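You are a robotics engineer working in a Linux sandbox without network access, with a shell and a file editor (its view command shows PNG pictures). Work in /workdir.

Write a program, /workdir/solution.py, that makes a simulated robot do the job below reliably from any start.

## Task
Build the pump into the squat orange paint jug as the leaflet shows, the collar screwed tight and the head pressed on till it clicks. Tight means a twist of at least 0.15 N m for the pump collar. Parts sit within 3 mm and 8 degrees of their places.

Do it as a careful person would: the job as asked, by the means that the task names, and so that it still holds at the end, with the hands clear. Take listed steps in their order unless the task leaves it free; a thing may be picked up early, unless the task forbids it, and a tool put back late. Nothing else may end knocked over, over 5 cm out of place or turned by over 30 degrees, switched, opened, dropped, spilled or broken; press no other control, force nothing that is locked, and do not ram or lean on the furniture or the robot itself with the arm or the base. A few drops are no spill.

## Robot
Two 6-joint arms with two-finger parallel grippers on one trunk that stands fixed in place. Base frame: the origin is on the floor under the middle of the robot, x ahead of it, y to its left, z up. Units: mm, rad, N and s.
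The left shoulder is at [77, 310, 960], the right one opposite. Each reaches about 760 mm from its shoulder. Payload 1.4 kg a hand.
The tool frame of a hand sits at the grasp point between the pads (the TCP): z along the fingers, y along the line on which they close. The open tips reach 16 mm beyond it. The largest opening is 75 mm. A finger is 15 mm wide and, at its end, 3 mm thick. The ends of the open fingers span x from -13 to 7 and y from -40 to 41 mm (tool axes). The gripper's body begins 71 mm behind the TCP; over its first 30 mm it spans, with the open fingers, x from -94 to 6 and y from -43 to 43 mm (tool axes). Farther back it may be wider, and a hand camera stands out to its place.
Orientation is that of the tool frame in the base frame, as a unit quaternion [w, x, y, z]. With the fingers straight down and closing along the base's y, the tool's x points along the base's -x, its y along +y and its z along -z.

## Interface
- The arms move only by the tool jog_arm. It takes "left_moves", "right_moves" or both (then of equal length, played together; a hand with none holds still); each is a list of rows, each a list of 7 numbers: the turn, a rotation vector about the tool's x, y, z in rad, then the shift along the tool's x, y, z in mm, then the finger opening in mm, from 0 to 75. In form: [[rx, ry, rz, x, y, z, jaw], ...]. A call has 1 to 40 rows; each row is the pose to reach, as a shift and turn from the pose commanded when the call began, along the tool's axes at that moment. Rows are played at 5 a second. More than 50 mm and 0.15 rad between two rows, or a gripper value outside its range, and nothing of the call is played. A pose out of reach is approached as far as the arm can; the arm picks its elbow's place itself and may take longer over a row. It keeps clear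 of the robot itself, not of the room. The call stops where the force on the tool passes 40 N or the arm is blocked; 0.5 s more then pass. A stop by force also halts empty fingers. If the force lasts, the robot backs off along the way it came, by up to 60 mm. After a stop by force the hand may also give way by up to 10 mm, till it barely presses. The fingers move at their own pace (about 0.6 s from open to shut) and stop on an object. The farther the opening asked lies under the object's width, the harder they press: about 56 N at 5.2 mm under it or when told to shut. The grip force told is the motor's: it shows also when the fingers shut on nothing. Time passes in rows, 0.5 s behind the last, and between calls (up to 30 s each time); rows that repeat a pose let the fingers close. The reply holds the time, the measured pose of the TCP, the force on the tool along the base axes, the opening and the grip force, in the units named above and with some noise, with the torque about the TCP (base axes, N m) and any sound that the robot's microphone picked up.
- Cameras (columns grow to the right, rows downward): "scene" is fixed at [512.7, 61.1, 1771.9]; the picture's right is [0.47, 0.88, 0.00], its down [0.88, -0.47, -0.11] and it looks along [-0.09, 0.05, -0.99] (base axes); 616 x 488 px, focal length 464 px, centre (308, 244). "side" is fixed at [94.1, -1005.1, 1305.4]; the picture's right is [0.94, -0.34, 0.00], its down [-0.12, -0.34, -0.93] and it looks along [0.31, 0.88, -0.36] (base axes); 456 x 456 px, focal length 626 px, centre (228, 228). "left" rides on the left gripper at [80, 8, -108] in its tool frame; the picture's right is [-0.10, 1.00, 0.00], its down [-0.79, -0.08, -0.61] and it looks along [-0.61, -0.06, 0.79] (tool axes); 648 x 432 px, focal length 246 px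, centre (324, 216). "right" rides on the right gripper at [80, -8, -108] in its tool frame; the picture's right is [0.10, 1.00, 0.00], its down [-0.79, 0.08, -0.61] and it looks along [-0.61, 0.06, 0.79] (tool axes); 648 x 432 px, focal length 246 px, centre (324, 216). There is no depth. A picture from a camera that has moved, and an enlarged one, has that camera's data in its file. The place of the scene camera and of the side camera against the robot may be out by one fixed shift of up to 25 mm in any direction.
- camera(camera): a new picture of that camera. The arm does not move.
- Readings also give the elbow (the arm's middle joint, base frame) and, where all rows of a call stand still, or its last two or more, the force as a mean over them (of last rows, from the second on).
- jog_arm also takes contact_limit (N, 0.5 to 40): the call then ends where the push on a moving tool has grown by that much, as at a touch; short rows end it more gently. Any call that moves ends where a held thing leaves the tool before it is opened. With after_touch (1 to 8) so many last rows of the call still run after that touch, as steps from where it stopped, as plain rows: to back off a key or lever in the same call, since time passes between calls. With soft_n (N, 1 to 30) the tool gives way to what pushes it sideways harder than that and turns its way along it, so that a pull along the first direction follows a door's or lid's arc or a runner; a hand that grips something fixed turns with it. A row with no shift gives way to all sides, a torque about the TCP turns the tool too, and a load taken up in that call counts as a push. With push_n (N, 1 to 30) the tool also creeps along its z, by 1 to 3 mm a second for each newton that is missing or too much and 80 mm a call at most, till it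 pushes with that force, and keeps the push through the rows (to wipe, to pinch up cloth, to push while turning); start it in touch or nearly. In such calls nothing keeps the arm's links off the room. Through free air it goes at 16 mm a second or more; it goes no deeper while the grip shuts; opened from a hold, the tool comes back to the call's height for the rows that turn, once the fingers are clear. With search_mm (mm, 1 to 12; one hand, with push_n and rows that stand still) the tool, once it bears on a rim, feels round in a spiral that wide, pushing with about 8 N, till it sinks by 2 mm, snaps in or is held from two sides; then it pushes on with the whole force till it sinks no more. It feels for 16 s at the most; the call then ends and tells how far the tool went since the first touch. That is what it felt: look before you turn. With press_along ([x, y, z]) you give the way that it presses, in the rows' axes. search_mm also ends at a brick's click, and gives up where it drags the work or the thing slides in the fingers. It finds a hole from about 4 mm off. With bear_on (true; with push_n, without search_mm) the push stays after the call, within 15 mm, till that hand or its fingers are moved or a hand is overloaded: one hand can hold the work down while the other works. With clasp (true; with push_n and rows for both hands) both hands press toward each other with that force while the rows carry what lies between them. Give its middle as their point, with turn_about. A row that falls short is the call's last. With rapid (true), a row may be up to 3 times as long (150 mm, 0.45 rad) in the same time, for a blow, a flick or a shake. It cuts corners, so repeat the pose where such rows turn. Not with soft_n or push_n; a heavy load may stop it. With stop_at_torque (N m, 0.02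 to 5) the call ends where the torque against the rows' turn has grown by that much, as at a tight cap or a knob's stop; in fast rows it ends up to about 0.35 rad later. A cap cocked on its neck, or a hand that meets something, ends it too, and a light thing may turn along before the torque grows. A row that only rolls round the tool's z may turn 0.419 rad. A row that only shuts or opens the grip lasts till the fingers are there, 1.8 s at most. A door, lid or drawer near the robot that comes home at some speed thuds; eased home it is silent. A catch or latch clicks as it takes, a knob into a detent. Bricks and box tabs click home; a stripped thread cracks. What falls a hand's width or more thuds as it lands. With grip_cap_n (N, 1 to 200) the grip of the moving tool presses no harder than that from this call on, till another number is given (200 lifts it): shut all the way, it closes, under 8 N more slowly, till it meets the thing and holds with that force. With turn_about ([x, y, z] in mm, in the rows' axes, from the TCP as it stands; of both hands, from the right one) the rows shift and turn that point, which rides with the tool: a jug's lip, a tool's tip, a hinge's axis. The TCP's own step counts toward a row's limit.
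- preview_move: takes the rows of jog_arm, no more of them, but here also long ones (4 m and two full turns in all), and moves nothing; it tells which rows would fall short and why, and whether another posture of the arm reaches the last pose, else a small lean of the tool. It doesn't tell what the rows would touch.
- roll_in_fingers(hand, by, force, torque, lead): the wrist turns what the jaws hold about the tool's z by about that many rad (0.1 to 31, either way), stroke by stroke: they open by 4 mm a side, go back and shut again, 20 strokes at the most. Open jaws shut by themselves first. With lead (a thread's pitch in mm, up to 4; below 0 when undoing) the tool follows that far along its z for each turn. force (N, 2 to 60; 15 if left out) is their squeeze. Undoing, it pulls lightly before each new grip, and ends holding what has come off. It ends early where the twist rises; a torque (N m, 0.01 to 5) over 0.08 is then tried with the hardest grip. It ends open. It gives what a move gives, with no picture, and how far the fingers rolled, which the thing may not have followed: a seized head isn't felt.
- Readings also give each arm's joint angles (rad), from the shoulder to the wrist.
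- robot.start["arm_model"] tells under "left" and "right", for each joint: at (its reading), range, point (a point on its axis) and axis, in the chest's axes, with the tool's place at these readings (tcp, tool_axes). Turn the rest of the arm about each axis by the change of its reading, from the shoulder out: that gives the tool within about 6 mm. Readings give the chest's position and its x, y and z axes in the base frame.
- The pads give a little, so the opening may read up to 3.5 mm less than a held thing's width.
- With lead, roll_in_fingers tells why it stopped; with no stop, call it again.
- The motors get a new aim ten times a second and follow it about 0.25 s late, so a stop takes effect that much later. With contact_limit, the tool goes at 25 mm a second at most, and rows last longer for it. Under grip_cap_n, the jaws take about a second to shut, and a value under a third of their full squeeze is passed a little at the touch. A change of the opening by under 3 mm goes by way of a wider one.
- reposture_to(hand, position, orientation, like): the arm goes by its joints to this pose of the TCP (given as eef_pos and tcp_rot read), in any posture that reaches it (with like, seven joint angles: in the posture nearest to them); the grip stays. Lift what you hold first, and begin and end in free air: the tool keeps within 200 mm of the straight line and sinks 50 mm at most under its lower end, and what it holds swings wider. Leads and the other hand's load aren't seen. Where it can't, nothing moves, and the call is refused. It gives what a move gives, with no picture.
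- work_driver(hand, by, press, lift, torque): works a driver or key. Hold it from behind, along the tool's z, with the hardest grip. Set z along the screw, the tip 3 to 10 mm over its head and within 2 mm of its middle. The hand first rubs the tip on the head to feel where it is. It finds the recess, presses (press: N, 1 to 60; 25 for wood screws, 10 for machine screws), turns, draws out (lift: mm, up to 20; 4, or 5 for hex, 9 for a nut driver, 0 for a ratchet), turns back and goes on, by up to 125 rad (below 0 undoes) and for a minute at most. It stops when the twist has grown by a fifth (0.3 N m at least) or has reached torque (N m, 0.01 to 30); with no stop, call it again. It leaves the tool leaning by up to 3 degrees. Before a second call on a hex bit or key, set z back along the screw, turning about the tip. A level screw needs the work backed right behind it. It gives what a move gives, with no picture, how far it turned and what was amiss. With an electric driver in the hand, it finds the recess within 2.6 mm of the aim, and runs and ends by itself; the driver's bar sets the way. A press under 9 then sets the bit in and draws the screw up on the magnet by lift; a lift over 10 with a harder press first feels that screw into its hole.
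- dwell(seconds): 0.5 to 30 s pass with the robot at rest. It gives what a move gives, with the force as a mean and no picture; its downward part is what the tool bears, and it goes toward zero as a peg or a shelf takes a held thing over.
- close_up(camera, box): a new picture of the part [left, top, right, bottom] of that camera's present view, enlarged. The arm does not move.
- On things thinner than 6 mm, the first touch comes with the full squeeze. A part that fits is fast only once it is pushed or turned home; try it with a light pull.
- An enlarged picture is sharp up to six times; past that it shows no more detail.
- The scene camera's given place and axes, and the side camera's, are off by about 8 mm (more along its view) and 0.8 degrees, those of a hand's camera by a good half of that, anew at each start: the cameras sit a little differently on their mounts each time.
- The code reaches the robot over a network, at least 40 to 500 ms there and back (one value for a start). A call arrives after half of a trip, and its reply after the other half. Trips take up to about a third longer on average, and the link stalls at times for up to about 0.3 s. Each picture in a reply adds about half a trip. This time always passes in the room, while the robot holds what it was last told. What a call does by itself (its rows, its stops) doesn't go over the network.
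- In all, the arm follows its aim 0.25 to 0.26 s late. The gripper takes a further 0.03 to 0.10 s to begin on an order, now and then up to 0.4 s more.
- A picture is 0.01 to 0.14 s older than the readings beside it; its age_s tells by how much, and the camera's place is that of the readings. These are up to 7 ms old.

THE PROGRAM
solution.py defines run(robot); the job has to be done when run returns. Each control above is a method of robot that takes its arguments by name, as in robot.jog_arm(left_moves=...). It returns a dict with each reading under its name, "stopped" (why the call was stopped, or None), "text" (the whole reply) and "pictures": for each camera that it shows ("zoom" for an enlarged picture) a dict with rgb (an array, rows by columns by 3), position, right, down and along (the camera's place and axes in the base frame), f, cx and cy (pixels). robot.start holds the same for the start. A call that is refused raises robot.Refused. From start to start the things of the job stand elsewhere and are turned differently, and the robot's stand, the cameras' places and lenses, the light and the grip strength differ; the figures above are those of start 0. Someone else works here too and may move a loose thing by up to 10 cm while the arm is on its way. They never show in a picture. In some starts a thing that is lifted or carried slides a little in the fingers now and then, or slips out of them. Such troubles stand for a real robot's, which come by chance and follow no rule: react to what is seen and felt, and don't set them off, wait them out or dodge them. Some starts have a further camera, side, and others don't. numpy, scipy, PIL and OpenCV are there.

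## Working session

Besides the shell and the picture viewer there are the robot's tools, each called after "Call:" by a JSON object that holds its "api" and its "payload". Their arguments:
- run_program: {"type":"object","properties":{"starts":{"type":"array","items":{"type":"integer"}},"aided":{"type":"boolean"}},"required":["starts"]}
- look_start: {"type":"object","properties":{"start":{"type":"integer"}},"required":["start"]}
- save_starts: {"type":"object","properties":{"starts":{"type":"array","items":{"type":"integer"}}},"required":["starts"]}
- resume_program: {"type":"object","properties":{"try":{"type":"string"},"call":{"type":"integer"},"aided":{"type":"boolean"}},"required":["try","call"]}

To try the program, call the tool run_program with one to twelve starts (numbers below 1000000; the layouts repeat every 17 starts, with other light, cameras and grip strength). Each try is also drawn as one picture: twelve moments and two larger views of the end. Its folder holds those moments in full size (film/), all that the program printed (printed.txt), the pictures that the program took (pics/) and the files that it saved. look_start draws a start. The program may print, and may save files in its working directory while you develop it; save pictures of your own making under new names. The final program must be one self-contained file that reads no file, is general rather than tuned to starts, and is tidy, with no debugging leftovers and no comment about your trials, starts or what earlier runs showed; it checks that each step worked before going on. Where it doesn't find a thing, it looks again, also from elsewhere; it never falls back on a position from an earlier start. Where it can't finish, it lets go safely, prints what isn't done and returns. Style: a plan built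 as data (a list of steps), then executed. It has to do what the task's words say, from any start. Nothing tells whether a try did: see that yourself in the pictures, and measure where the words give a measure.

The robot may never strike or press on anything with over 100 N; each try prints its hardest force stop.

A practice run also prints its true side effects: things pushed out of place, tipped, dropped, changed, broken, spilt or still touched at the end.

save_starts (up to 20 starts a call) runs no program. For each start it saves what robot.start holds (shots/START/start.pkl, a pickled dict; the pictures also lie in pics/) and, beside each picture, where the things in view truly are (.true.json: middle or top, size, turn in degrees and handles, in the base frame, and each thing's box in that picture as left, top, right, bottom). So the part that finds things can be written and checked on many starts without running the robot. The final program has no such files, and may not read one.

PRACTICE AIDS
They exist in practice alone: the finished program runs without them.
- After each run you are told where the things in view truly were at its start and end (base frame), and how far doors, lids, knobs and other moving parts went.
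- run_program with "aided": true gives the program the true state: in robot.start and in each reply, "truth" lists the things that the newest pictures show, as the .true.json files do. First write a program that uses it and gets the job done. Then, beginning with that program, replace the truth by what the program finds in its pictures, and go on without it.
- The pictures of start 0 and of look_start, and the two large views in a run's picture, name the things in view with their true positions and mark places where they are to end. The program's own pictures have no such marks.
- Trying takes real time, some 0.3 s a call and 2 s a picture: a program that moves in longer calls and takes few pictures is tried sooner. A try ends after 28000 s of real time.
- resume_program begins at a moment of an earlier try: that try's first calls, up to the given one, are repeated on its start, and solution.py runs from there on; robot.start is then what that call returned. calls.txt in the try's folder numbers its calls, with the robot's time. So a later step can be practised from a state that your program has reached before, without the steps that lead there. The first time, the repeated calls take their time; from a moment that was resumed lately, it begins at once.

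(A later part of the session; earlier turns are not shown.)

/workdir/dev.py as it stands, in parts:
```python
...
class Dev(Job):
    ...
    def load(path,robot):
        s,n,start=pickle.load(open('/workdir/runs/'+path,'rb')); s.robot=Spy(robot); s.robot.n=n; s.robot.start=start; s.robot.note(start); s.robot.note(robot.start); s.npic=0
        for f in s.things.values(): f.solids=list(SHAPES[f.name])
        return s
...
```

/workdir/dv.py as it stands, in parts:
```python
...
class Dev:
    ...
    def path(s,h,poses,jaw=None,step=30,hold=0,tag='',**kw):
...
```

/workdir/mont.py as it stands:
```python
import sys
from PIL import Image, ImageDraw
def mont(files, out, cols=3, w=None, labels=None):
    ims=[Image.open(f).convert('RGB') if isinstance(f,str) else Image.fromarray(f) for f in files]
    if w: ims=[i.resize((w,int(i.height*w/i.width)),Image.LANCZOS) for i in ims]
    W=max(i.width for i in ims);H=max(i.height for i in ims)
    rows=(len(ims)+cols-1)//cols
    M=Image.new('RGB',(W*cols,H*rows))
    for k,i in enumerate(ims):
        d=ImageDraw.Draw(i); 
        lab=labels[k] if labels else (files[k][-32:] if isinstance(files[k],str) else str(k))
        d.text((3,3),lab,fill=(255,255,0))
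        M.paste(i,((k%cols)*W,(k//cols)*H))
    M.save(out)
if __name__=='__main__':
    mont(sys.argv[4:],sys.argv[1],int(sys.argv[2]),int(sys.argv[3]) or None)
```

```bash
cd /workdir && cat src/d_arm.py
```

```text
# ---------------------------------------------------------------- an arm

class Friction:
    """How far the joints come to rest behind their aims, learned on the way.

    The unknowns are a centre and a half width for each joint, and the shift and turn by which the commanded pose
    differs from the program's account of it.
    """

    JUMP = np.array([2.3, 7.0, 5.0, 6.5, 3.5, 3.5]) / 1000
    HALF = np.array([2.2, 13.0, 5.0, 7.0, 5.0, 5.0]) / 1000

    def __init__(self):
        self.mean = np.r_[np.zeros(6), self.HALF, np.zeros(6)]
        self.cover = np.diag(np.r_[0.5 * self.JUMP, 0.5 * self.JUMP, np.zeros(6)] ** 2)
        self.stuck = np.zeros(6)
        self.origin = np.zeros(3)

    def restart(self, origin, shift, turn):
        self.origin, self.mean[12:], self.cover[12:, :], self.cover[:, 12:] = origin, 0, 0, 0
        self.cover[12:, 12:] = np.diag(np.repeat([shift, turn], 3) ** 2)

    def rates(self, way, kinematics):
        T, J, _ = kinematics
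        lever = np.eye(6)
        lever[:3, 3:] = np.cross(T[:3, 3] - self.origin, np.eye(3))
        return np.c_[np.eye(6), np.diag(way), np.linalg.solve(J, lever)]

    def lead(self, way, kinematics):
        return self.rates(way, kinematics) @ self.mean

    def drift(self, travel):
        """Friction and sag change with the posture."""
        keep = np.r_[np.full(12, np.exp(-0.4 * travel - 0.004)), np.ones(6)]
        usual = np.r_[np.zeros(6), self.HALF, self.mean[12:]]
        self.mean = usual + keep * (self.mean - usual)
        fresh = np.r_[0.5 * self.JUMP, 0.4 * self.JUMP, np.zeros(6)] ** 2 * (1 - keep ** 2)
        self.cover = self.cover * np.outer(keep, keep) + np.diag(fresh + np.r_[[0] * 12, [0.1 * travel] * 3, [0] * 3])

    def learn(self, way, lead, kinematics):
        """way is zero for the joints that did not slide."""
        rates = self.rates(way, kinematics)[way != 0]
        miss = lead[way != 0] - rates @ self.mean
        spread = rates @ self.cover @ rates.T + np.diag((0.35 * self.JUMP[way != 0]) ** 2)
        spread += np.diag(np.maximum(miss ** 2 / 6 - np.diag(spread), 0))
        gain = self.cover @ rates.T @ np.linalg.inv(spread)
        self.mean = self.mean + gain @ miss
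        self.cover = self.cover - gain @ spread @ gain.T


class Arm:
    """Kinematics, the believed error of the readings, and moves that lead each joint by its friction."""

    JOINTS = [0, 1, 3, 4, 5, 6]
    OFFSETS = 0.025
    STIFFNESS = np.array([80.0, 80.0, 80.0, 10.0, 10.0, 10.0])
    EASY = np.array([0.0, 0.6, 1.3, 0.7, np.pi / 2, 0.0])

    def __init__(self, robot, side, belief):
        self.side, self.sign, self.belief = side, 1 if side == "left" else -1, belief
        model = robot.start["arm_model"][side]
        chest = pose(robot.start["chest position"], squared(np.transpose(robot.start["chest axes"])))
        self.zero, self.range = np.array(model["at"])[self.JOINTS], np.array(model["range"])[self.JOINTS]
        self.points = apply(chest, np.array(model["point"])[self.JOINTS])
        self.axes = unit(np.array(model["axis"])[self.JOINTS]) @ chest[:3, :3].T
        self.home = chest @ pose(model["tcp"], squared(np.transpose(model["tool_axes"])))
        self.screws = np.zeros((6, 4, 4))
        for screw, axis, point in zip(self.screws, self.axes, self.points):
            screw[:3, :3], screw[:3, 3] = np.cross(np.eye(3), axis), np.cross(point, axis)
        self.friction = Friction()
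        self.jaw = 75.0
        self.held = None
        self.read = belief.add(side + " reading", None, np.eye(4))
        self.tool = belief.add(side + " hand", self.read, np.eye(4), PALM, [0] * 6)
        self.camera = belief.add(side, self.tool, camera_mount(self.sign), sigma=[2.5, 2.5, 5.5, 0.35, 0.35, 0.35])
        self.fingers = [belief.add(side + " finger", self.tool, np.eye(4), finger(sign)) for sign in (1, -1)]
        self.q = None
        self.take(robot.start)
        self.doubt(np.full(6, self.OFFSETS))
        self.aim = self.q
        self.friction.restart(self.read.point(), 1.5, 0.007)

    def kinematics(self, q):
        """The tool's pose, its shift and turn with each joint (base axes) and the joints' places, for any postures."""
        angles = np.asarray(q) - self.zero
        T = np.broadcast_to(np.eye(4), angles.shape[:-1] + (4, 4))
        axes, points = [], []
        for k, screw in enumerate(self.screws):
            axes.append(T[..., :3, :3] @ self.axes[k])
            points.append(T[..., :3, :3] @ self.points[k] + T[..., :3, 3])
            angle = angles[..., k, None, None]
            T = T @ (np.eye(4) + np.sin(angle) * screw + (1 - np.cos(angle)) * screw @ screw)
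        T = T @ self.home
        axes, points = np.stack(axes, -2), np.stack(points, -2)
        return T, np.concatenate([np.cross(axes, T[..., None, :3, 3] - points), axes], -1).swapaxes(-1, -2), points

    def forward(self, q):
        return self.kinematics(q)[0]

    def solve(self, poses, seed=None):
        """Postures for many poses, and how far each keeps from the joints' limits (below zero: out of reach)."""
        poses = np.reshape(poses, (-1, 4, 4))
        q = np.tile(self.EASY if seed is None else seed, (len(poses), 1))
        if seed is None:
            q[:, 0] = self.bearing(poses[:, :3, 3]) * self.axes[0, 2]
        scale = np.array([1, 1, 1, 200, 200, 200])
        for _ in range(25):
            T, J, _ = self.kinematics(q)
            turn = Rotation.from_matrix(poses[:, :3, :3] @ T[:, :3, :3].swapaxes(1, 2)).as_rotvec()
            miss, J = np.c_[poses[:, :3, 3] - T[:, :3, 3], turn] * scale, J * scale[:, None]
            if np.abs(miss).max() < 0.002:
                break
            step = np.linalg.solve(J.swapaxes(1, 2) @ J + 20 * np.eye(6), J.swapaxes(1, 2) @ miss[..., None])[..., 0]
            q = q + step / np.maximum(np.abs(step).max(1, keepdims=True) / 0.4, 1)
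            q = np.clip(q, self.range[:, 0] - 0.2, self.range[:, 1] + 0.2)
        margin = np.minimum(q - self.range[:, 0], self.range[:, 1] - q) - [0, 0, 0.3, 0, 0.15, 0]
        return q, np.where(np.abs(miss).max(1) < 0.3, margin.min(1), -1.0)

    def bearing(self, points):
        away = np.asarray(points) - self.points[0]
        return np.arctan2(away[..., 1], away[..., 0])

    def own_rates(self, q):
        """How the tool shifts and turns with each joint, along its own axes."""
        T, J, _ = self.kinematics(q)
        return np.kron(np.eye(2), T[:3, :3].T) @ J

    def doubt(self, joint_sigmas):
        rates = self.own_rates(self.q) * joint_sigmas
        self.belief.cover[self.tool.slot, self.tool.slot] += rates @ rates.T

    def posture(self):
        """The posture that the arm is believed truly to have."""
        return self.solve(self.tool.world(), self.q)[0][0]

    def offsets(self):
        return self.posture() - self.q

    def spheres(self, postures, opening=None):
        """Centres, for each posture, and radii of spheres that cover the arm, its hand and its load."""
        hand = hand_spheres(max(self.width, self.jaw) if opening is None else opening)
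        if self.held is not None:
            skin = apply(self.held.T, np.concatenate([solid.skin() for solid in self.held.solids]))
            hand = np.r_[hand, np.c_[skin, np.ones(len(skin))]]
        tools, _, joints = self.kinematics(np.reshape(postures, (-1, 6)))
        links = np.concatenate([np.linspace(joints[:, k], joints[:, k + 1], 6, axis=1) for k in (1, 2)], 1)
        centres = hand[:, :3] @ tools[:, :3, :3].swapaxes(1, 2) + tools[:, None, :3, 3]
        return np.concatenate([centres, links], 1), np.r_[hand[:, 3], np.full(links.shape[1], 60.0)]

    def take(self, reply):
        """Takes in new readings. The hand's error is carried along as an error of the joints."""
        before = self.q
        w, x, y, z = reply[self.side + "_tcp_rot"]
        self.read.T = pose(reply[self.side + "_eef_pos"], Rotation.from_quat([x, y, z, w]).as_matrix())
        self.angles = np.array(reply[self.side + "_joint angles"])[self.JOINTS]
        self.q = self.solve(self.read.T, self.angles)[0][0]
        self.width = reply[self.side + "_gripper_width"]
        self.force = np.array(reply[self.side + "_contact_force"])
        self.torque = np.array(reply[self.side + "_torque"])
        for frame, sign in zip(self.fingers, (1, -1)):
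            frame.T = pose((0, sign * self.width / 2, 0))
        if before is not None:
            was = self.own_rates(before)
            blame = was.T @ np.linalg.inv(was @ was.T + np.diag(np.repeat([1.5, 0.003], 3) / self.OFFSETS) ** 2)
            change = np.eye(6) + (self.own_rates(self.q) - was) @ blame
            self.tool.T = nudge(change @ twist_of(self.tool.T))
            self.belief.carry(self.tool, change)
            travel = np.abs(self.q - before)
            self.doubt(np.minimum(0.5 * travel, 0.002) + 0.01 * np.minimum(travel + travel[1:4].max(), 1.2))

    def rows(self, aims):
        """Rows for jog_arm that lead the commanded pose through the given joint aims."""
        steps = inv(self.forward(self.aim)) @ self.forward(np.asarray(aims))
        return [[*map(float, rotvec(T)), *map(float, T[:3, 3]), float(self.jaw)] for T in steps]

    def learn(self, way):
        """Learns from where the joints that slid came to rest, and mends the account of the commanded pose."""
        friction = self.friction
        friction.learn(way, self.aim - self.q, self.kinematics(self.q))
        error = pose(friction.origin) @ nudge(-friction.mean[12:]) @ pose(-friction.origin)
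        self.aim = self.solve(error @ self.forward(self.aim), self.aim)[0][0]
        friction.mean[12:] = 0

    def limited(self, aims):
        return np.clip(aims, self.range[:, 0] + 0.005, self.range[:, 1] - 0.005)

    def led(self, posture, way):
        """The aim that leaves the joints at a posture when they slide the given way."""
        return posture + self.friction.lead(way, self.kinematics(posture))

    def point_rates(self, q, point):
        """How a point of the hand shifts, and the hand turns, with each joint (base axes)."""
        T, J, _ = self.kinematics(q)
        return np.r_[J[:3] + np.cross(J[3:].T, T[:3, :3] @ point).T, J[3:]]

    def strain(self, q, point, push, twist=0.0):
        """How far the aims must lie beyond the joints for a push (N) down at a point and a twist (N m) about it."""
        return self.point_rates(q, point).T @ [0, 0, -push / 1000, 0, 0, twist] / self.STIFFNESS

    def aims_along(self, postures):
        """Joint aims that bring the readings through the postures, and the way each joint slides at the end."""
        steps = np.diff(np.r_[[self.q], postures], axis=0)
        aims, way = [], np.zeros(6)
        for k, posture in enumerate(postures):
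            ahead = steps[k:k + 4].sum(0)
            way = np.where(np.abs(ahead) > 0.25 * Friction.JUMP, np.sign(ahead), way)
            if k == 0:
                aims.append(self.led(self.q, 0.8 * way))
            aims.append(self.led(posture, way))
        run = (np.abs(steps) * np.cumprod((steps * way > 0)[::-1], axis=0)[::-1]).sum(0)
        return self.limited(aims), way * (run > Friction.JUMP)

    def best_slip(self, miss, point, tolerances):
        """Joints move in jumps. Returns the joint steps that are likely to leave the least of a small miss."""
        J, miss = self.point_rates(self.q, point) / tolerances[:, None], miss / tolerances
        best = (np.inf, None)
        for used in (np.arange(1, 64)[:, None] >> np.arange(6)) % 2:
            A = J * used
            step = np.linalg.solve(A.T @ A + 1e2 * np.eye(6), A.T @ miss)
            step = np.sign(step) * np.maximum(np.abs(step), Friction.JUMP) * used
            cost = ((miss - J @ step) ** 2).sum() + ((0.4 * Friction.JUMP * A) ** 2).sum()
            if cost < best[0]:
                best = (cost, step)
        return best[1]
```

```bash
cd /workdir && cat src/e_shop.py
```

```text
# ---------------------------------------------------------------- the robot at its table

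class Trouble(Exception):
    """A step did not go as planned."""


def raised(T, height):
    return pose(UP * height) @ T


def eased(strides):
    """Shares of a way that is so many strides long, in steps that grow at its start and shrink toward its end."""
    count = int(strides + 3.5)
    k = np.arange(count)
    steps = np.minimum(np.minimum((k + 1) / 2, 0.7 ** (4 - count + k).clip(0)), 1)
    return np.cumsum(steps) / steps.sum()


def between(A, B, stride):
    """Poses on the straight way from A to B, without A."""
    shift, spin = B[:3, 3] - A[:3, 3], rotvec(inv(A) @ B)
    shares = eased(max(np.linalg.norm(shift) / stride, np.linalg.norm(spin) / 0.07))
    return np.array([pose(A[:3, 3] + shift * s, A[:3, :3] @ rot(spin * s)) for s in shares])


class Workshop:
    """Moving and looking, with the belief kept up to date."""

    def __init__(self, robot):
        self.robot = robot
        self.belief = Belief()
        self.arms = [Arm(robot, side, self.belief) for side in ("left", "right")]
        self.table = self.belief.add("table", None, pose(UP * TABLE), sigma=[0, 0, 2, 0, 0, 0])
        self.things = {name: self.belief.add(name, self.table, np.eye(4), solids, [0] * 6)
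                       for name, solids in SHAPES.items()}
        for thing in self.things.values():
            thing.shown = False
        self.heard = ""

    def other(self, arm):
        return self.arms[arm is self.arms[0]]

    def call(self, control, **arguments):
        reply = getattr(self.robot, control)(**arguments)
        for arm in self.arms:
            arm.take(reply)
        self.heard += reply["text"]
        return reply

    # ------------------------------------------------------------ room

    def room(self, arm, postures, opening=None, ignore=()):
        """For each posture, the least gap between the arm and the things on the table, up to 40 mm."""
        centres, radii = arm.spheres(postures, opening)
        gaps = np.minimum(centres[..., 2] - self.table.point()[2], radii + 40)
        for thing in self.things.values():
            if not thing.shown or thing in ignore or thing is arm.held:
                continue
            local = apply(inv(thing.world()), centres)
            for solid in thing.solids:
                near = np.linalg.norm(local - solid.centre, axis=-1) < solid.reach + gaps
                if near.any():
                    gaps[near] = np.minimum(gaps[near], solid.gap(local[near]))
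        return (gaps - radii).min(1)

    def apart(self, arm, postures, other_postures=None):
        """For each posture, the gap to the other arm beyond the 25 mm that the arms keep between them."""
        other = self.other(arm)
        centres, radii = arm.spheres(postures)
        others, other_radii = other.spheres(other.posture() if other_postures is None else other_postures)
        reach = radii[:, None] + np.tile(other_radii, len(others))
        return np.array([(cdist(c, others.reshape(-1, 3)) - reach).min() for c in centres]) - 25

    # ------------------------------------------------------------ moving

    def play(self, arm, aims, **options):
        """Commands the joint aims in turn. Returns why the arm stopped early, or None."""
        for first in range(0, len(aims), 40):
            before, part = arm.q, aims[first:first + 40]
            reply = self.call("jog_arm", **{arm.side + "_moves": arm.rows(part)}, **options)
            arm.aim = part[-1]
            arm.friction.drift(np.abs(arm.q - before).max())
            if reply["stopped"] or "out of reach" in reply["text"]:
                arm.aim = arm.q
                arm.friction.restart(arm.read.point(), *((1, 0.003) if reply["stopped"] else (15, 0.04)))
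                return reply["stopped"] or "out of reach"
        return None

    def drive(self, arm, postures, **options):
        """Moves through free air along true postures."""
        aims, way = arm.aims_along(postures - arm.offsets())
        stop = self.play(arm, np.r_[aims, aims[-1:]], **options)
        if stop:
            raise Trouble("the %s arm was stopped: %s" % (arm.side, stop))
        arm.learn(way)

    def postures(self, arm, tools):
        postures, margins = arm.solve(tools, arm.q)
        if margins.min() < -0.1:
            raise Trouble("the way is out of the %s arm's reach" % arm.side)
        return postures

    def slide(self, arm, goal, stride=6):
        """A straight move."""
        self.drive(arm, self.postures(arm, between(arm.tool.world(), goal, stride)))

    def settle(self, arm, goal, level=1.0, height=2.0, point=PAD, tries=8):
        """Brings a point of the hand to its place in the goal, within tolerances in mm. Returns whether it did."""
        tolerances = np.array([level, level, height, 0.02, 0.02, 0.03])
        far = 0
        for turn in range(tries + 1):
            now = arm.tool.world()
            miss = np.r_[apply(goal, point) - apply(now, point), rotvec(goal @ inv(now))]
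            size = np.abs(miss / tolerances)
            there = max(np.hypot(*size[:2]), size[2], size[3:].max() / 1.5) < 1 + 0.1 * max(turn - 3, 0)
            if there or turn == tries:
                return there
            if np.linalg.norm(miss[:3]) > 10 or np.linalg.norm(miss[3:]) > 0.06:
                far += 1
                if far > 2:
                    raise Trouble("the %s hand does not get to its place" % arm.side)
                self.slide(arm, goal)
            else:
                self.slip(arm, arm.best_slip(miss, point, tolerances))

    def slip(self, arm, step):
        friction, before, way = arm.friction, arm.q + arm.angles, np.sign(step)
        ready = arm.led(arm.q, way)
        aim = ready + step + way * friction.stuck * 0.4 * Friction.JUMP
        stop = self.play(arm, arm.limited([ready, (ready + aim) / 2, aim, aim]))
        if stop:
            raise Trouble("the %s arm was stopped: %s" % (arm.side, stop))
        gone = (arm.q + arm.angles - before) / 2
        slid = np.sign(gone) * (np.abs(gone) > 0.4 * Friction.JUMP + 0.0005)
        friction.stuck = np.where((slid == way) | (way == 0), 0, friction.stuck + 1)
        arm.learn(slid)

    def route(self, arm, goal):
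        """A clear way to the goal as true postures: straight, or else by one or two places of more room."""
        start = arm.posture()
        (end,), (margin,) = arm.solve(goal)
        if margin < 0:
            raise Trouble("a place is out of the %s arm's reach" % arm.side)
        room = min(20.0, self.room(arm, [start, end]).min() - 1)
        apart = min(10.0, self.apart(arm, [start, end]).min() - 1)

        def leg(a, b):
            fine = arm.forward(np.linspace(a, b, 9))
            length = np.linalg.norm(np.diff(fine[:, :3, 3], axis=0), axis=1).sum()
            turn = Rotation.from_matrix(fine[:-1, :3, :3].swapaxes(1, 2) @ fine[1:, :3, :3]).magnitude().sum()
            postures = a + (b - a) * eased(max(length / 20, turn / 0.07, np.abs(b - a).max() / 0.09))[:, None]
            clear = self.room(arm, postures).min() >= room and self.apart(arm, postures).min() >= apart
            return postures if clear else None

        def havens(q):
            T = arm.forward(q)
            inward = -rot(UP * arm.bearing(T[:3, 3]))[:, 0]
            shifts = [UP * up + inward * back for up, back in
                      ((0, 0), (50, 0), (60, 50), (120, 30), (0, 80), (130, 110), (200, 60), (60, 170), (220, 160))]
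            postures, margins = arm.solve([pose(shift) @ T for shift in shifts], q)
            return [q] + list(postures[1:][margins[1:] > 0.03])

        outs = [(q, leg(start, q) if k else np.zeros((0, 6))) for k, q in enumerate(havens(start))]
        ins = [(q, leg(q, end) if k else np.zeros((0, 6))) for k, q in enumerate(havens(end))]
        pairs = [(a, b) for a in outs for b in ins if a[1] is not None and b[1] is not None]
        for (a, first), (b, last) in sorted(pairs, key=lambda pair: len(pair[0][1]) + len(pair[1][1])):
            middle = leg(a, b)
            if middle is not None:
                return np.concatenate([first, middle, last])
        raise Trouble("no clear way for the %s arm" % arm.side)

    def travel(self, arm, goal):
        self.drive(arm, self.route(arm, goal))

    def jaws(self, arm, opening, **options):
        arm.jaw = float(np.clip(opening, 0, 75))
        self.play(arm, [arm.aim] * 2, **options)

    # ------------------------------------------------------------ looking

    def picture(self, camera, focus=None, radius=None):
        """A view through a camera, enlarged so that a ball round the focus fills it."""
        if focus is not None:
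            whole = self.robot.start["pictures"][camera.name]
            size = np.array(whole["rgb"].shape[1::-1])
            local = apply(inv(camera.world()), focus)
            depth = max(local[2], 30)
            half = size / 2 * np.clip(2 * radius * whole["f"] / depth / size.min(), 1 / 6, 1)
            middle = np.clip(whole["f"] * local[:2] / depth + [whole["cx"], whole["cy"]], half, size - half)
            if half[0] < 0.45 * size[0]:
                window = [int(round(x)) for x in np.r_[middle - half, middle + half]]
                return View(camera, self.robot.close_up(camera=camera.name, box=window)["pictures"]["zoom"])
        return View(camera, self.robot.camera(camera=camera.name)["pictures"][camera.name])

    def fit(self, view):
        """Takes in a view. Returns by name how many outline samples were in sight and the share that fitted."""
        for arm in self.arms:
            self.belief.loosen(arm.tool, [0.2, 0.2, 0.2, 0.06, 0.06, 0.06])
        frames = [thing for thing in self.things.values() if thing.shown]
        frames += [frame for arm in self.arms if arm.held or arm.camera is view.camera for frame in arm.fingers]
        return self.belief.refine([view], frames, self.belief.seek(view, frames))

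    def look(self, arm, focus=None, radius=None):
        return self.fit(self.picture(arm.camera, focus, radius))

    def calibrate(self, arm, picture):
        """Finds how the camera sits on its hand from where it shows the fingers."""
        view = View(arm.camera, picture)
        return self.belief.refine([view], arm.fingers, self.belief.seek(view, arm.fingers))
```

```bash
cd /workdir && cat src/g_job.py; cat dev.py; cat solution.py
```

```text
# ---------------------------------------------------------------- the job

class Part:
    """How a part is handled; heights are above its foot.

    It is gripped at grip, where it is width across. It meets a height of another thing, is lowered by depth past it,
    and rests with its foot at seat in the jug, within play.
    """

    def __init__(self, name, width, height, grip, squeeze, meets, depth, seat, play):
        self.name, self.width, self.height, self.grip, self.squeeze = name, width, height, grip, squeeze
        self.meets, self.depth, self.seat, self.play = meets, depth, seat, play


PARTS = {part.name: part for part in (
    Part("barrel", 26.4, 137, 136, 30, ("jug", NECK_TOP), 120, 12.1, [0.6, 0.6, 0.5, 0.3, 0.3, 0]),
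    Part("ball", 14, 14, 11, 15, ("barrel", 137), 0, 74, [0.1, 0.1, 3, 0, 0, 0]),
    Part("spring", 18.6, 33.5, 32, 15, ("barrel", 137), 19, 91, [1, 1, 8, 1, 1, 0]),
    Part("piston", 11.8, 70.3, 66, 25, ("barrel", 137), 22, 125, [0.5, 0.5, 6, 2.5, 2.5, 0]),
    Part("collar", 48.2, 31.8, 12.5, 30, ("piston", 70.3), 68, 122, [0.5, 0.5, 2, 1, 1, 0]),
    Part("ring", 22.7, 13, 10.5, 20, ("piston", 70.3), 39, 153.8, [1, 1, 2, 1, 1, 0]),
    Part("head", 32.6, 27.9, 23, 30, ("piston", 70.3), 8, 185, [1, 1, 3, 1, 1, 3]),
)}


class Job(Workshop):
    def grip_pose(self, part, spin, lean):
        """The tool's pose in the part's frame."""
        return pose(UP * part.grip, leaning(spin, lean)) @ pose(-PAD)

    def rate(self, arm, tool_sets, opening, ignore):
        """A cost for each set of poses that the tool has to take: low for easy reach and much room."""
        tool_sets = np.asarray(tool_sets)
        postures, margins = arm.solve(tool_sets)
        postures, margins = postures.reshape(len(tool_sets), -1, 6), margins.reshape(len(tool_sets), -1).min(1)
        bend = np.abs(postures[..., 4] - np.pi / 2).max(1)
        stretch = np.maximum(1.1 - postures[..., 2].min(1), 0)
        cost = np.where(margins > 0.07, 15 * np.maximum(0.2 - margins, 0) + 0.5 * bend + 12 * stretch ** 2, np.inf)
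        fine = np.isfinite(cost)
        if fine.any():
            gaps = self.room(arm, postures[fine], opening, ignore).reshape(fine.sum(), -1).min(1)
            cost[fine] += np.where(gaps > 0.5, 2 * np.maximum(1 - gaps / 12, 0), np.inf)
        return cost

    def choose_grip(self, part):
        """The arm, the tool's pose on the part and the part's turn in the jug that suit both ends of the move."""
        thing = self.things[part.name]
        spins = np.radians(np.arange(0, 360, 10))
        best = (np.inf,)
        for arm in self.arms:
            for lean in np.radians(np.arange(25, 80, 5)):
                grips = np.array([self.grip_pose(part, spin, lean) for spin in spins])
                lifts = (0, self.lift_of(part))
                taking = self.rate(arm, [[raised(thing.world() @ grip, z) for z in lifts] for grip in grips],
                                   part.width + 14, [thing])
                putting = self.rate(arm, [[self.mouth(part) @ raised(grip, z) for z in (-part.depth, 22)]
                                          for grip in grips], part.width + 8, [thing] + self.built())
                if part.name == "head":
                    taking[np.abs(wrap(spins - np.pi / 2)) > np.radians(45)] = np.inf
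                    costs = taking[:, None] + putting + 3 * np.abs(wrap(spins[:, None] - spins))
                else:
                    costs = taking[:, None] + putting
                take, put = np.unravel_index(costs.argmin(), costs.shape)
                across = max(-arm.sign * thing.point()[1], 0)
                cost = costs[take, put] + 2 * abs(lean - 0.75) + across / 200
                if cost < best[0]:
                    best = (cost, arm, grips[take], spins[put] - spins[take])
        if not np.isfinite(best[0]):
            raise Trouble("no hand can take the %s to the jug" % part.name)
        return best[1:]

    def built(self):
        jug = self.things["jug"]
        return [thing for thing in self.things.values() if jug in thing.chain()]

    def lift_of(self, part):
        return 100.0 if part.name == "barrel" else 40.0

    def park(self, arm):
        self.travel(arm, pose((300, 400 * arm.sign, 980), leaning(0, 0.5)))

    def watch(self, arm, focus, keep_off):
        """Puts the idle hand's camera where it sees the focus from across the working hand's line of sight."""
        sight = focus - (keep_off[0] @ self.other(arm).camera.T)[:3, 3]
        options = []
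        for bearing in arm.bearing(focus) + np.radians(np.arange(-70, 71, 10)):
            for distance in (220, 260, 300, 350):
                for lean in np.radians((35, 45)):
                    axes = leaning(bearing, lean)
                    eye = focus - distance * rot(UP * bearing) @ [np.cos(0.35), 0, -np.sin(0.35)]
                    across = abs(np.sin(bearing - np.arctan2(sight[1], sight[0])))
                    options.append((pose(eye - axes @ arm.camera.T[:3, 3], axes), distance / 150 - 4 * across))
        tools = np.array([T for T, _ in options])
        costs = self.rate(arm, tools[:, None], 75, ()) + [cost for _, cost in options]
        arm.jaw, fine = 75.0, np.flatnonzero(np.isfinite(costs))
        if len(fine):
            gaps = self.apart(arm, arm.solve(tools[fine])[0], self.other(arm).solve(keep_off)[0])
            costs[fine[gaps < 10]] = np.inf
        if not np.isfinite(costs.min()):
            raise Trouble("no place to watch from")
        self.travel(arm, tools[costs.argmin()])

    def make_way(self, arm, keep_off):
        """Parks the idle hand if it is near the poses that the working hand is to take."""
        postures = arm.solve(keep_off)[0]
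        if self.apart(arm, np.r_[postures, np.linspace(arm.posture(), postures[-1], 6)[1:]]).min() < 20:
            self.park(self.other(arm))

    def pick(self, part, arm, grip):
        thing = self.things[part.name]
        arm.jaw = min(75.0, part.width + 30)
        over = part.height - part.grip + 8.4
        self.make_way(arm, [raised(thing.world() @ grip, z) for z in (0, 50, self.lift_of(part))])
        self.travel(arm, raised(thing.world() @ grip, over + 35))
        self.look(arm)
        arm.jaw = min(75.0, part.width + 14)
        self.settle(arm, raised(thing.world() @ grip, over + 6), 2, 2.5)
        self.look(arm, thing.point(part.grip), 45)
        self.settle(arm, raised(thing.world() @ grip, 5), 1.5, 2.5)
        self.look(arm, thing.point(part.grip), 35)
        self.settle(arm, thing.world() @ grip, 1.0, 1.0)
        self.peek(arm)
        self.jaws(arm, 0, grip_cap_n=part.squeeze)
        self.peek(arm)
        if abs(arm.width - part.width + 1) > 3:
            raise Trouble("the fingers closed to %.1f mm on the %s" % (arm.width, part.name))
        self.attach(part, arm)
        self.slide(arm, raised(arm.tool.world(), self.lift_of(part)), 6)
        self.look(arm, thing.point(part.grip - min(part.height / 3, 20)), 40)

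    def peek(self, arm):
        pass

    def attach(self, part, arm):
        thing = self.things[part.name]
        T = inv(arm.tool.world()) @ thing.world()
        T[:3, :3] = swing(T[:3, 2], unit(T[:3, 2] * [1, 0, 1])) @ T[:3, :3]
        T[:3, 3] += apply(inv(arm.tool.world()), thing.point(part.grip)) * [1, 0, 1] - apply(T, UP * part.grip)
        self.belief.place(thing, arm.tool, T, [1.2, 0.3, 1.2, 0.5, 1.5, 0.5], inv(T) @ pose(PAD))
        arm.held = thing

    def mouth(self, part):
        """An upright frame at the opening, or at the tip of the stem, that the part has to meet."""
        name, height = part.meets
        return pose(self.things[name].point(height), self.things["jug"].world()[:3, :3])

    def over(self, part, arm, height, spin):
        """The tool's pose that holds the part upright with its foot so far above the mouth."""
        return self.mouth(part) @ upright(0, 0, height, spin) @ inv(arm.held.T)

    def off_centre(self, part, arm, level):
        return np.linalg.norm((arm.held.point(level) - self.mouth(part)[:3, 3])[:2])

    def line_up(self, part, arm, spin, level, within):
        """Centres the part with a level of it just above the mouth, looking from two sides after each move."""
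        for _ in range(5):
            self.settle(arm, self.over(part, arm, 4.5 - level, spin), 0.6 * within, 2.5, apply(arm.held.T, UP * level))
            for viewer in (self.other(arm), arm):
                self.look(viewer, self.mouth(part)[:3, 3] + UP * 3, 30)
            if self.off_centre(part, arm, level) < within:
                return
        raise Trouble("the %s could not be centred" % part.name)

    def bring(self, part, arm, spin):
        watcher, mouth = self.other(arm), self.mouth(part)[:3, 3]
        column = [self.over(part, arm, z, spin) for z in np.linspace(22, -part.depth, 3)]
        self.make_way(arm, column[::-1])
        self.travel(arm, column[0])
        self.watch(watcher, mouth, column)
        self.look(watcher)
        self.look(arm)
        self.look(watcher, mouth + UP * min(part.height / 2 + 10, 55), max(part.height / 2 + 10, 50))

    def let_go(self, part, arm):
        thing, jug = arm.held, self.things["jug"]
        self.jaws(arm, part.width + 9)
        arm.held = None
        self.belief.place(thing, jug, upright(0, 0, part.seat, yaw_of(inv(jug.world()) @ thing.world())), part.play)
# development wrapper: logging, overlays, truth
import sys,pickle,time,os
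sys.path.insert(0,'/workdir')
import pump
from pump import *
from PIL import Image
np.set_printoptions(precision=1,suppress=True,linewidth=170)
LOG=None
def log(*a):
    global LOG
    if LOG is None: LOG=open('dev.log','w')
    print(*a,file=LOG,flush=True)
def overlay(B,view,frames):
    im=np.clip(view.rgb*1.2,0,255).astype(np.uint8).copy()
    s=B.match(view,frames,1.0)
    if s is not None:
        _,met=B.weigh(s,np.zeros(len(s['owner'])),1.0)
        for (u,v),m in zip(s['pixels'],met):
            cv2.circle(im,(int(round(u)),int(round(v))),1,(0,255,0) if m>.4 else (255,0,255),-1)
    return im
def short(n): return n.split()[-1]
class Spy:
    def __init__(s,r): s.r=r; s.start=r.start; s.Refused=r.Refused; s.n=0; s.truth={}; s.note(r.start)
    def note(s,rep):
        for t in rep.get('truth') or []: s.truth[short(t['name'])]=t
    def __getattr__(s,k):
        f=getattr(s.r,k)
        def g(**kw):
            rep=f(**kw); s.n+=1; s.note(rep); s.last=rep
            keys=('t:','left_','right_','chest','left joints','right joints')
            extra=[l for l in rep['text'].split('\n') if l and not l.startswith(keys)]
            if k not in('camera','close_up') and (extra or rep['stopped']): log('  #%d'%s.n,k,rep['stopped'],extra)
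            return rep
        return g
class Dev(Job):
    npic=0; verbose=False
    def __init__(s,robot): super().__init__(Spy(robot))
    def drive(s,arm,postures,**o):
        goal=arm.forward(postures[-1]); p0=arm.tool.point(); r=super().drive(arm,postures,**o)
        log('  #%d drive'%s.robot.n,arm.side[0],len(postures),'asked',goal[:3,3]-p0,'err',arm.tool.point()-goal[:3,3],'F',arm.force,'w',arm.width,'q3 %.1f'%arm.q[2])
        return r
    def slip(s,arm,step):
        q=arm.q; super().slip(arm,step)
        if s.verbose: log('     slip',step*1e3,'got',(arm.q-q)*1e3,'c,h',arm.friction.mean[:12]*1e3,'e',arm.friction.mean[12:]*[1,1,1,1e3,1e3,1e3])
    def settle(s,arm,goal,level=1.0,height=2.0,point=PAD,**k):
        n=s.robot.n; m=apply(arm.tool.world(),point)-apply(goal,point); r=super().settle(arm,goal,level,height,point,**k)
        log('  #%d settle'%s.robot.n,arm.side[0],r,'calls',s.robot.n-n,'from',m,'left',apply(arm.tool.world(),point)-apply(goal,point),'tol',level,height); return r
    def fit(s,view,*a,**k):
        t=time.process_time(); before=[x.tool.world() for x in s.arms]; c=s.belief.copy()
        rep=super().fit(view,*a,**k)
        frames=[f for f in s.belief.frames if f.shown and f.solids]
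        name='p%03d'%s.npic; s.npic+=1
        if view.rgb is not None:
            Image.fromarray(overlay(s.belief,view,frames)).save(name+'.jpg',quality=88)
            pickle.dump(dict(rgb=view.rgb.astype(np.uint8),f=view.f,centre=view.centre,cam=view.camera.name,copy=c,after=s.belief.copy(),
               frames=[(f.name,s.belief.frames.index(f.parent) if f.parent else None,f.shown) for f in s.belief.frames],truth=dict(s.robot.truth)),open(name+'.pkl','wb'))
        log(name,'#%d'%s.robot.n,view.camera.name,'f%d'%view.f,'%.1fs'%(time.process_time()-t),'dtool',*[(x.tool.world()[:3,3]-b[:3,3]) for x,b in zip(s.arms,before) if x.side==view.camera.name],' '.join('%s:%d/%.2f'%(k.replace(' finger','F'),n,sh) for k,(n,sh) in rep.items() if n>5))
        return rep
    def peek(s,arm):
        if s.peeking: s.look(s.other(arm),apply(arm.tool.world(),PAD),30)
    peeking=False
    def use_truth(s):
        T=s.robot.truth
        for n in('jug','board','block','collar','ring'):
            yaw=np.radians(T[n]['yaw'])
            s.belief.place(s.things[n],s.table,upright(*T[n]['centre'][:2],0,yaw),[3,3,0,0,0,3 if n in('jug','board','block') else 0])
        for n,(h,M) in HOLDERS.items():
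            s.belief.place(s.things[n],s.things[h],M,dict(ball=[.5,.5,.3,0,0,0],head=[.4,.4,.3,1,1,2]).get(n,[.5,.5,.2,.8,.8,0]))
    def state(s,name):
        th=s.things[name]; M=inv(s.things['jug'].world())@th.world(); t=s.robot.truth.get(name,{})
        log('STATE',name,'world',th.point(),'in jug',M[:3,3],'tilt %.1f'%np.degrees(tilt_of(M)),'truth',t.get('centre'),t.get('tilt'),t.get('foot_top_z'),t.get('yaw'),'jug',s.robot.truth.get('jug',{}).get('centre'),s.robot.truth.get('jug',{}).get('yaw'))
    def save(s,tag):
        r=s.robot; s.robot=None; pickle.dump((s,r.n,r.start),open('state_%s.pkl'%tag,'wb')); s.robot=r; log('SAVED',tag,'at call',r.n); print('saved',tag,'call',r.n)
    @staticmethod
    def load(path,robot):
        s,n,start=pickle.load(open('/workdir/runs/'+path,'rb')); s.robot=Spy(robot); s.robot.n=n; s.robot.start=start; s.robot.note(start); s.robot.note(robot.start); s.npic=0
        for f in s.things.values(): f.solids=list(SHAPES[f.name])
        return s
def wrench(arm,point):
    Jp=arm.point_rates(arm.q,point); tau=(arm.aim-arm.q)*arm.STIFFNESS
    return np.linalg.solve(Jp.T,tau)*[1e3,1e3,1e3,1,1,1]
import sys; sys.path.insert(0,'/workdir')
from dev import *
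def run(robot):
    J=Dev.load('023_start2/state_head.pkl',robot); L,R=J.arms; jug=J.things['jug']; arm=R; o=L
    name='head'; P=PARTS[name]; th=J.things[name]; pis=J.things['piston']
    mouth=J.mouth(P); point=apply(th.T,UP*10)
    def at(z): return mouth@upright(0,0,z,J.spin)@inv(th.T)
    def show(tag):
        M=inv(mouth)@th.world(); t=J.robot.truth
        log(tag,'head',M[:3,3],'tilt %.1f'%np.degrees(tilt_of(M)),'lead',((arm.aim-arm.q)*1e3).round(),'gap %.0f'%np.linalg.norm(arm.forward(arm.aim)[:3,3]-arm.read.point()),'F',arm.force,'T',arm.torque*10,'t',J.robot.last['t'])
    def bear(tools,pushes,rest=1,**k):
        qs=J.postures(arm,tools)-arm.offsets(); aims,way=arm.aims_along(qs); qs=np.r_[qs[:1],qs]; pushes=np.r_[pushes[:1],pushes]
        aims=aims+[arm.strain(q,point,f) for q,f in zip(qs,pushes)]
        return J.play(arm,np.r_[aims,[aims[-1]]*rest] if rest else aims,**k)
    def look():
        J.belief.loosen(th,[.4,.4,.4,1,1,0]); J.belief.loosen(pis,[.2,.2,1,.5,.5,0]); J.belief.loosen(jug,[.5,.5,0,.3,.3,0]); J.look(o,jug.point(180),45)
        t=J.robot.truth; log('     truth',t['head']['foot_top_z'],t['head']['tilt'],t['head']['yaw'],t.get('piston',{}).get('foot_top_z'),'jug',t['jug']['centre'][:2],t['jug']['tilt'])
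    J.slide(arm,at(-4),3); J.jaws(arm,0,grip_cap_n=200); show('hard')
    def hump(top,n,z0,**k):
        fs=np.r_[np.linspace(0,top,n)[1:],np.linspace(top,0,n)]; zs=np.r_[np.linspace(z0,-12,n)[1:],[-12]*n]
        st=bear([at(z) for z in zs],fs,**k); show('hump %d %d %s %s'%(top,n,k,st)); look()
    hump(9,10,-4); hump(13,10,-8); hump(17,10,-12); hump(22,12,-12)
    hump(17,6,-12,rapid=True)
    fs=np.linspace(0,10,10); st=bear([at(-12)]*10,fs); show('10 %s'%st)
    down=arm.forward(arm.aim)[:3,:3].T@[0,0,-1]
    qs=J.postures(arm,[at(-12)])-arm.offsets()
    aims=np.array([qs[0]+arm.strain(qs[0],point,f) for f in (11,12,13,14,15,16,16,16)])
    st=J.play(arm,aims,push_n=16,press_along=list(map(float,down))); show('push_n %s'%st); look()
```

```bash
cd /workdir && cat exp_parts.py; echo ------; cat replay.py; echo -----; ls runs; ls runs/022_start2 | head -50; cat runs/022_start2/solution.py 2>/dev/null | head -80
```

```text
import sys; sys.path.insert(0,'/workdir')
from dev import *
def run(robot):
    J=Dev(robot); J.use_truth()
    for a in J.arms: J.calibrate(a,robot.start['pictures'][a.side])
    for name in ('barrel','ball','spring','piston'):
        P=PARTS[name]; arm,grip,spin=J.choose_grip(P); th=J.things[name]; jug=J.things['jug']; o=J.other(arm)
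        log('=====',name,arm.side,'lean',np.degrees(np.arccos(-grip[2,2])),'spin',np.degrees(spin))
        J.pick(P,arm,grip); J.state(name)
        J.bring(P,arm,spin); J.state(name)
        if name=='barrel':
            J.settle(arm,J.over(P,arm,10,spin),3,4,apply(th.T,UP*0)); J.slide(arm,J.over(P,arm,-45,spin))
            J.line_up(P,arm,spin,60,2.0)
        else: J.line_up(P,arm,spin,0,dict(ball=1.5,spring=1.2,piston=0.8)[name])
        J.state(name)
        J.slide(arm,J.over(P,arm,-P.depth,spin),6); J.look(o,J.mouth(P)[:3,3]+UP*5,35); J.state(name)
        J.let_go(P,arm); J.slide(arm,raised(arm.tool.world(),30)); J.look(o,jug.point(165),45); J.look(arm,jug.point(165),45); J.state(name)
        J.save(name)
------
from dev import *
from mont import mont
import glob
class Dummy:
    Refused=Exception
    def __init__(s,n): s.start=pickle.load(open('/workdir/shots/%d/start.pkl'%(n%17),'rb'))
def load(path,after=False):
    d=pickle.load(open(path,'rb')); J=Job(Dummy(0)); fr=J.belief.frames
    for f,(n,p,sh) in zip(fr,d['frames']): f.parent=None if p is None else fr[p]; f.shown=sh
    J.belief.restore(d['after' if after else 'copy'])
    for a in J.arms:
        a.held=next((t for t in J.things.values() if t.parent is a.tool),None)
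    cam=next(f for f in fr if f.name==d['cam'])
    v=View(cam,dict(rgb=d['rgb'],f=d['f'],cx=d['centre'][0]+.5,cy=d['centre'][1]+.5))
    return J,v,d
def section(v,frame,rr,z0,z1,k=10):
    W=frame.world(); e=apply(inv(W),v.camera.point()); side=unit(np.cross(UP,e))
    R,Z=np.meshgrid(np.arange(-rr,rr,1/k),np.arange(z1,z0,-1/k)); P=apply(W,R[...,None]*side+Z[...,None]*UP)
    px=v.project(P)[0].astype(np.float32); im=np.clip(cv2.remap(v.rgb,px[...,0],px[...,1],cv2.INTER_CUBIC)*1.2,0,255).astype(np.uint8)
    for z in range(int(np.ceil(z0)),int(z1)+1):
        y=int(round((z1-z)*k)); cv2.line(im,(0,y),(14 if z%5==0 else 5,y),(255,0,0),1)
        if z%10==0: cv2.putText(im,str(z),(16,y+4),0,.4,(255,0,0))
    for s in frame.solids:
        if isinstance(s,Lathe) and np.allclose(s.T,np.eye(4)):
            for r,z in s.rz:
                for sg in(1,-1): cv2.circle(im,(int(round((rr+sg*r)*k)),int(round((z1-z)*k))),2,(0,255,0),-1)
    return im
-----
002_start0
003_start11
004_start0
005_start0
006_start7
007_start2
008_start2
009_start2
010_start2
011_start2
011_start9
012_start2
013_start2
014_start2
015_start2
016_start2
017_start2
018_start2
019_start2
020_start2
021_start2
022_start2
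023_start2
024_start2
025_start2
calls.txt
dev.log
film
film.png
p000.jpg
p000.pkl
p001.jpg
p001.pkl
p002.jpg
p002.pkl
p003.jpg
p003.pkl
p004.jpg
p004.pkl
p005.jpg
p005.pkl
p006.jpg
p006.pkl
p007.jpg
p007.pkl
p008.jpg
p008.pkl
p009.jpg
p009.pkl
p010.jpg
p010.pkl
p011.jpg
p011.pkl
p012.jpg
p012.pkl
p013.jpg
p013.pkl
p014.jpg
p014.pkl
p015.jpg
p015.pkl
p016.jpg
p016.pkl
p017.jpg
p017.pkl
p018.jpg
p018.pkl
pics
printed.txt
solution.py
state_s0.pkl
state_s1.pkl
state_s2.pkl
state_s3.pkl
state_s4.pkl
import sys; sys.path.insert(0,'/workdir')
from dev import *
def run(robot):
    J=Dev.load('021_start2/state_turn.pkl',robot); L,R=J.arms; jug=J.things['jug']; arm=R; o=L
    name='collar'; P=PARTS[name]; th=J.things[name]
    grip=J.grip_pose(P,0,np.radians(45))
    def at(spin): return pose(th.point(),jug.world()[:3,:3])@upright(0,0,0,spin)@grip
    def spin_now(): return wrap(np.arctan2(*arm.tool.world()[1::-1,2])-yaw_of(jug.world()))
    def show(tag):
        M=inv(jug.world())@th.world(); t=J.robot.truth
        log(tag,'in jug',M[:3,3],'spin %.1f tilt %.1f'%(np.degrees(spin_now()),np.degrees(tilt_of(M))),'hand',apply(inv(th.world()),apply(arm.tool.world(),PAD)),'lead',((arm.aim-arm.q)*1e3).round(),'F',arm.force,'T',arm.torque*10,'| truth',t['collar']['foot_top_z'],t['collar']['yaw'],t['collar']['tilt'],'jug',t['jug']['centre'][:2],t['jug']['yaw'],t['jug']['tilt'])
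    def bear(tools,pushes,**k):
        qs=J.postures(arm,tools)-arm.offsets(); aims,way=arm.aims_along(qs); qs=np.r_[qs[:1],qs]; pushes=np.r_[pushes[:1],pushes]
        aims=aims+[arm.strain(q,PAD,f) for q,f in zip(qs,pushes)]
        return J.play(arm,np.r_[aims,aims[-1:]],**k)
    def look():
        J.belief.loosen(th,[.2,.2,1,.5,.5,0]); J.belief.loosen(jug,[1,1,0,0,0,2]); J.look(arm,jug.point(140),45)
    J.park(L)
    J.jaws(arm,62); arm.held=None; J.belief.place(th,jug,upright(0,0,127),[.5,.5,2,1,1,0]); look(); show('open')
    spins=np.radians(np.arange(-180,180,2)); q,m=arm.solve([at(s) for s in spins]); ok=spins[(m>0.05)&(q[:,2]>0.85)]; hi,lo=ok.max(),ok.min(); log('range',np.degrees([hi,lo]))
    for k in range(6):
        s0=spin_now(); J.drive(arm,J.postures(arm,[at(s) for s in s0+(hi-s0)*eased(abs(hi-s0)/0.08)]))
        look(); J.settle(arm,at(hi),1.2,2); show('back')
        J.jaws(arm,0,grip_cap_n=40); show('shut')
        T=arm.tool.world(); c=pose(th.point())
        bear([T]*3,np.linspace(1,3,3))
        sh=eased((hi-lo)/0.06); st=bear([c@upright(0,0,0,s)@inv(c)@T for s in (lo-hi)*sh],0*sh+3)
        look(); show('turned %s'%st)
        T=arm.tool.world(); bear([T]*3,np.linspace(2,0,3))
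        J.jaws(arm,62); look(); show('open')
        J.hi,J.lo=hi,lo; J.save('s%d'%k)
        if abs(J.robot.truth['jug']['yaw']+58)>8: break
```

```bash
cd /workdir && ls shots/3 shots/3/pics; python3 -c "
import json
d=json.load(open('shots/3/pics/000_scene.true.json')) if __import__('os').path.exists('shots/3/pics/000_scene.true.json') else None
print(json.dumps(d)[:2500])
"
```

```text
shots/3:
pics
start.pkl

shots/3/pics:
000_left.json
000_left.png
000_left.true.json
000_right.json
000_right.png
000_right.true.json
000_scene.json
000_scene.png
000_scene.true.json
000_side.json
000_side.png
000_side.true.json
{"time_s": 0.0, "things": [{"name": "squat paint jug", "centre": [601.0, -25.0, 807.0], "size": [104.0, 104.0, 134.0], "yaw": -86.0, "tilt": 0, "foot_top_z": [740.0, 874.0], "box": [374, 179, 448, 262]}, {"name": "pump barrel", "centre": [474.0, 198.0, 820.0], "size": [37.0, 35.0, 137.0], "yaw": -105.0, "tilt": 0, "foot_top_z": [752.0, 889.0], "box": [266, 93, 290, 129]}, {"name": "valve ball", "centre": [401.0, 139.0, 761.0], "size": [14.0, 14.0, 14.0], "yaw": 165.0, "tilt": 0, "foot_top_z": [754.0, 768.0], "box": [248, 186, 257, 194]}, {"name": "pump spring", "centre": [455.0, 125.0, 769.0], "size": [19.0, 18.0, 34.0], "yaw": 165.0, "tilt": 0, "foot_top_z": [752.0, 786.0], "box": [280, 173, 292, 193]}, {"name": "pump piston", "centre": [421.0, 212.0, 787.0], "size": [20.0, 20.0, 70.0], "yaw": 165.0, "tilt": 0, "foot_top_z": [752.0, 822.0], "box": [241, 128, 253, 156]}, {"name": "dose ring", "centre": [479.0, -302.0, 746.0], "size": [23.0, 22.0, 13.0], "yaw": -172.0, "tilt": 0, "foot_top_z": [740.0, 753.0], "box": [413, 414, 430, 432]}, {"name": "pump collar", "centre": [488.0, -181.0, 756.0], "size": [48.0, 48.0, 32.0], "yaw": -82.0, "tilt": 0, "foot_top_z":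 [740.0, 772.0], "box": [371, 327, 405, 362]}, {"name": "pump head", "centre": [609.0, -184.0, 776.0], "size": [33.0, 86.0, 28.0], "yaw": 18.0, "tilt": 1, "foot_top_z": [762.0, 791.0], "box": [441, 284, 486, 333]}, {"name": "drying board", "centre": [441.0, 170.0, 787.0], "size": [150.0, 120.0, 95.0], "yaw": -105.0, "tilt": 0, "foot_top_z": [740.0, 835.0], "box": [227, 116, 310, 217]}]}
```

Call:
{"api": "save_starts", "payload": {"starts": [17,18,19,20,21,22,23,24,25,26,27,28,29,30,31,32,33,34,35,36]}}

```text
shots/17: start.pkl, pics/000_scene.true.json, pics/000_right.true.json, pics/000_left.true.json, pics/000_side.true.json
shots/18: start.pkl, pics/000_scene.true.json, pics/000_right.true.json, pics/000_left.true.json, pics/000_side.true.json
shots/19: start.pkl, pics/000_scene.true.json, pics/000_right.true.json, pics/000_left.true.json, pics/000_side.true.json
shots/20: start.pkl, pics/000_scene.true.json, pics/000_right.true.json, pics/000_left.true.json, pics/000_side.true.json
shots/21: start.pkl, pics/000_scene.true.json, pics/000_right.true.json, pics/000_left.true.json, pics/000_side.true.json
shots/22: start.pkl, pics/000_scene.true.json, pics/000_right.true.json, pics/000_left.true.json, pics/000_side.true.json
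shots/23: start.pkl, pics/000_scene.true.json, pics/000_right.true.json, pics/000_left.true.json, pics/000_side.true.json
shots/24: start.pkl, pics/000_scene.true.json, pics/000_right.true.json, pics/000_left.true.json, pics/000_side.true.json
shots/25: start.pkl, pics/000_scene.true.json, pics/000_right.true.json, pics/000_left.true.json, pics/000_side.true.json
shots/26: start.pkl, pics/000_scene.true.json, pics/000_right.true.json, pics/000_left.true.json, pics/000_side.true.json
shots/27: start.pkl, pics/000_scene.true.json, pics/000_right.true.json, pics/000_left.true.json, pics/000_side.true.json
shots/28: start.pkl, pics/000_scene.true.json, pics/000_right.true.json, pics/000_left.true.json, pics/000_side.true.json
shots/29: start.pkl, pics/000_scene.true.json, pics/000_right.true.json, pics/000_left.true.json, pics/000_side.true.json
shots/30: start.pkl, pics/000_scene.true.json, pics/000_right.true.json, pics/000_left.true.json, pics/000_side.true.json
shots/31: start.pkl, pics/000_scene.true.json, pics/000_right.true.json, pics/000_left.true.json, pics/000_side.true.json
shots/32: start.pkl, pics/000_scene.true.json, pics/000_right.true.json, pics/000_left.true.json, pics/000_side.true.json
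shots/33: start.pkl, pics/000_scene.true.json, pics/000_right.true.json, pics/000_left.true.json, pics/000_side.true.json
shots/34: start.pkl, pics/000_scene.true.json, pics/000_right.true.json, pics/000_left.true.json, pics/000_side.true.json
shots/35: start.pkl, pics/000_scene.true.json, pics/000_right.true.json, pics/000_left.true.json, pics/000_side.true.json
shots/36: start.pkl, pics/000_scene.true.json, pics/000_right.true.json, pics/000_left.true.json, pics/000_side.true.json
```

```bash
cd /workdir && python3 mont.py v/m.png 2 616 shots/3/pics/000_scene.png shots/11/pics/000_scene.png shots/14/pics/000_scene.png shots/15/pics/000_scene.png && cat mont.py
```

```text
import sys
from PIL import Image, ImageDraw
def mont(files, out, cols=3, w=None, labels=None):
    ims=[Image.open(f).convert('RGB') if isinstance(f,str) else Image.fromarray(f) for f in files]
    if w: ims=[i.resize((w,int(i.height*w/i.width)),Image.LANCZOS) for i in ims]
    W=max(i.width for i in ims);H=max(i.height for i in ims)
    rows=(len(ims)+cols-1)//cols
    M=Image.new('RGB',(W*cols,H*rows))
    for k,i in enumerate(ims):
        d=ImageDraw.Draw(i); 
        lab=labels[k] if labels else (files[k][-32:] if isinstance(files[k],str) else str(k))
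        d.text((3,3),lab,fill=(255,255,0))
        M.paste(i,((k%cols)*W,(k//cols)*H))
    M.save(out)
if __name__=='__main__':
    mont(sys.argv[4:],sys.argv[1],int(sys.argv[2]),int(sys.argv[3]) or None)
```

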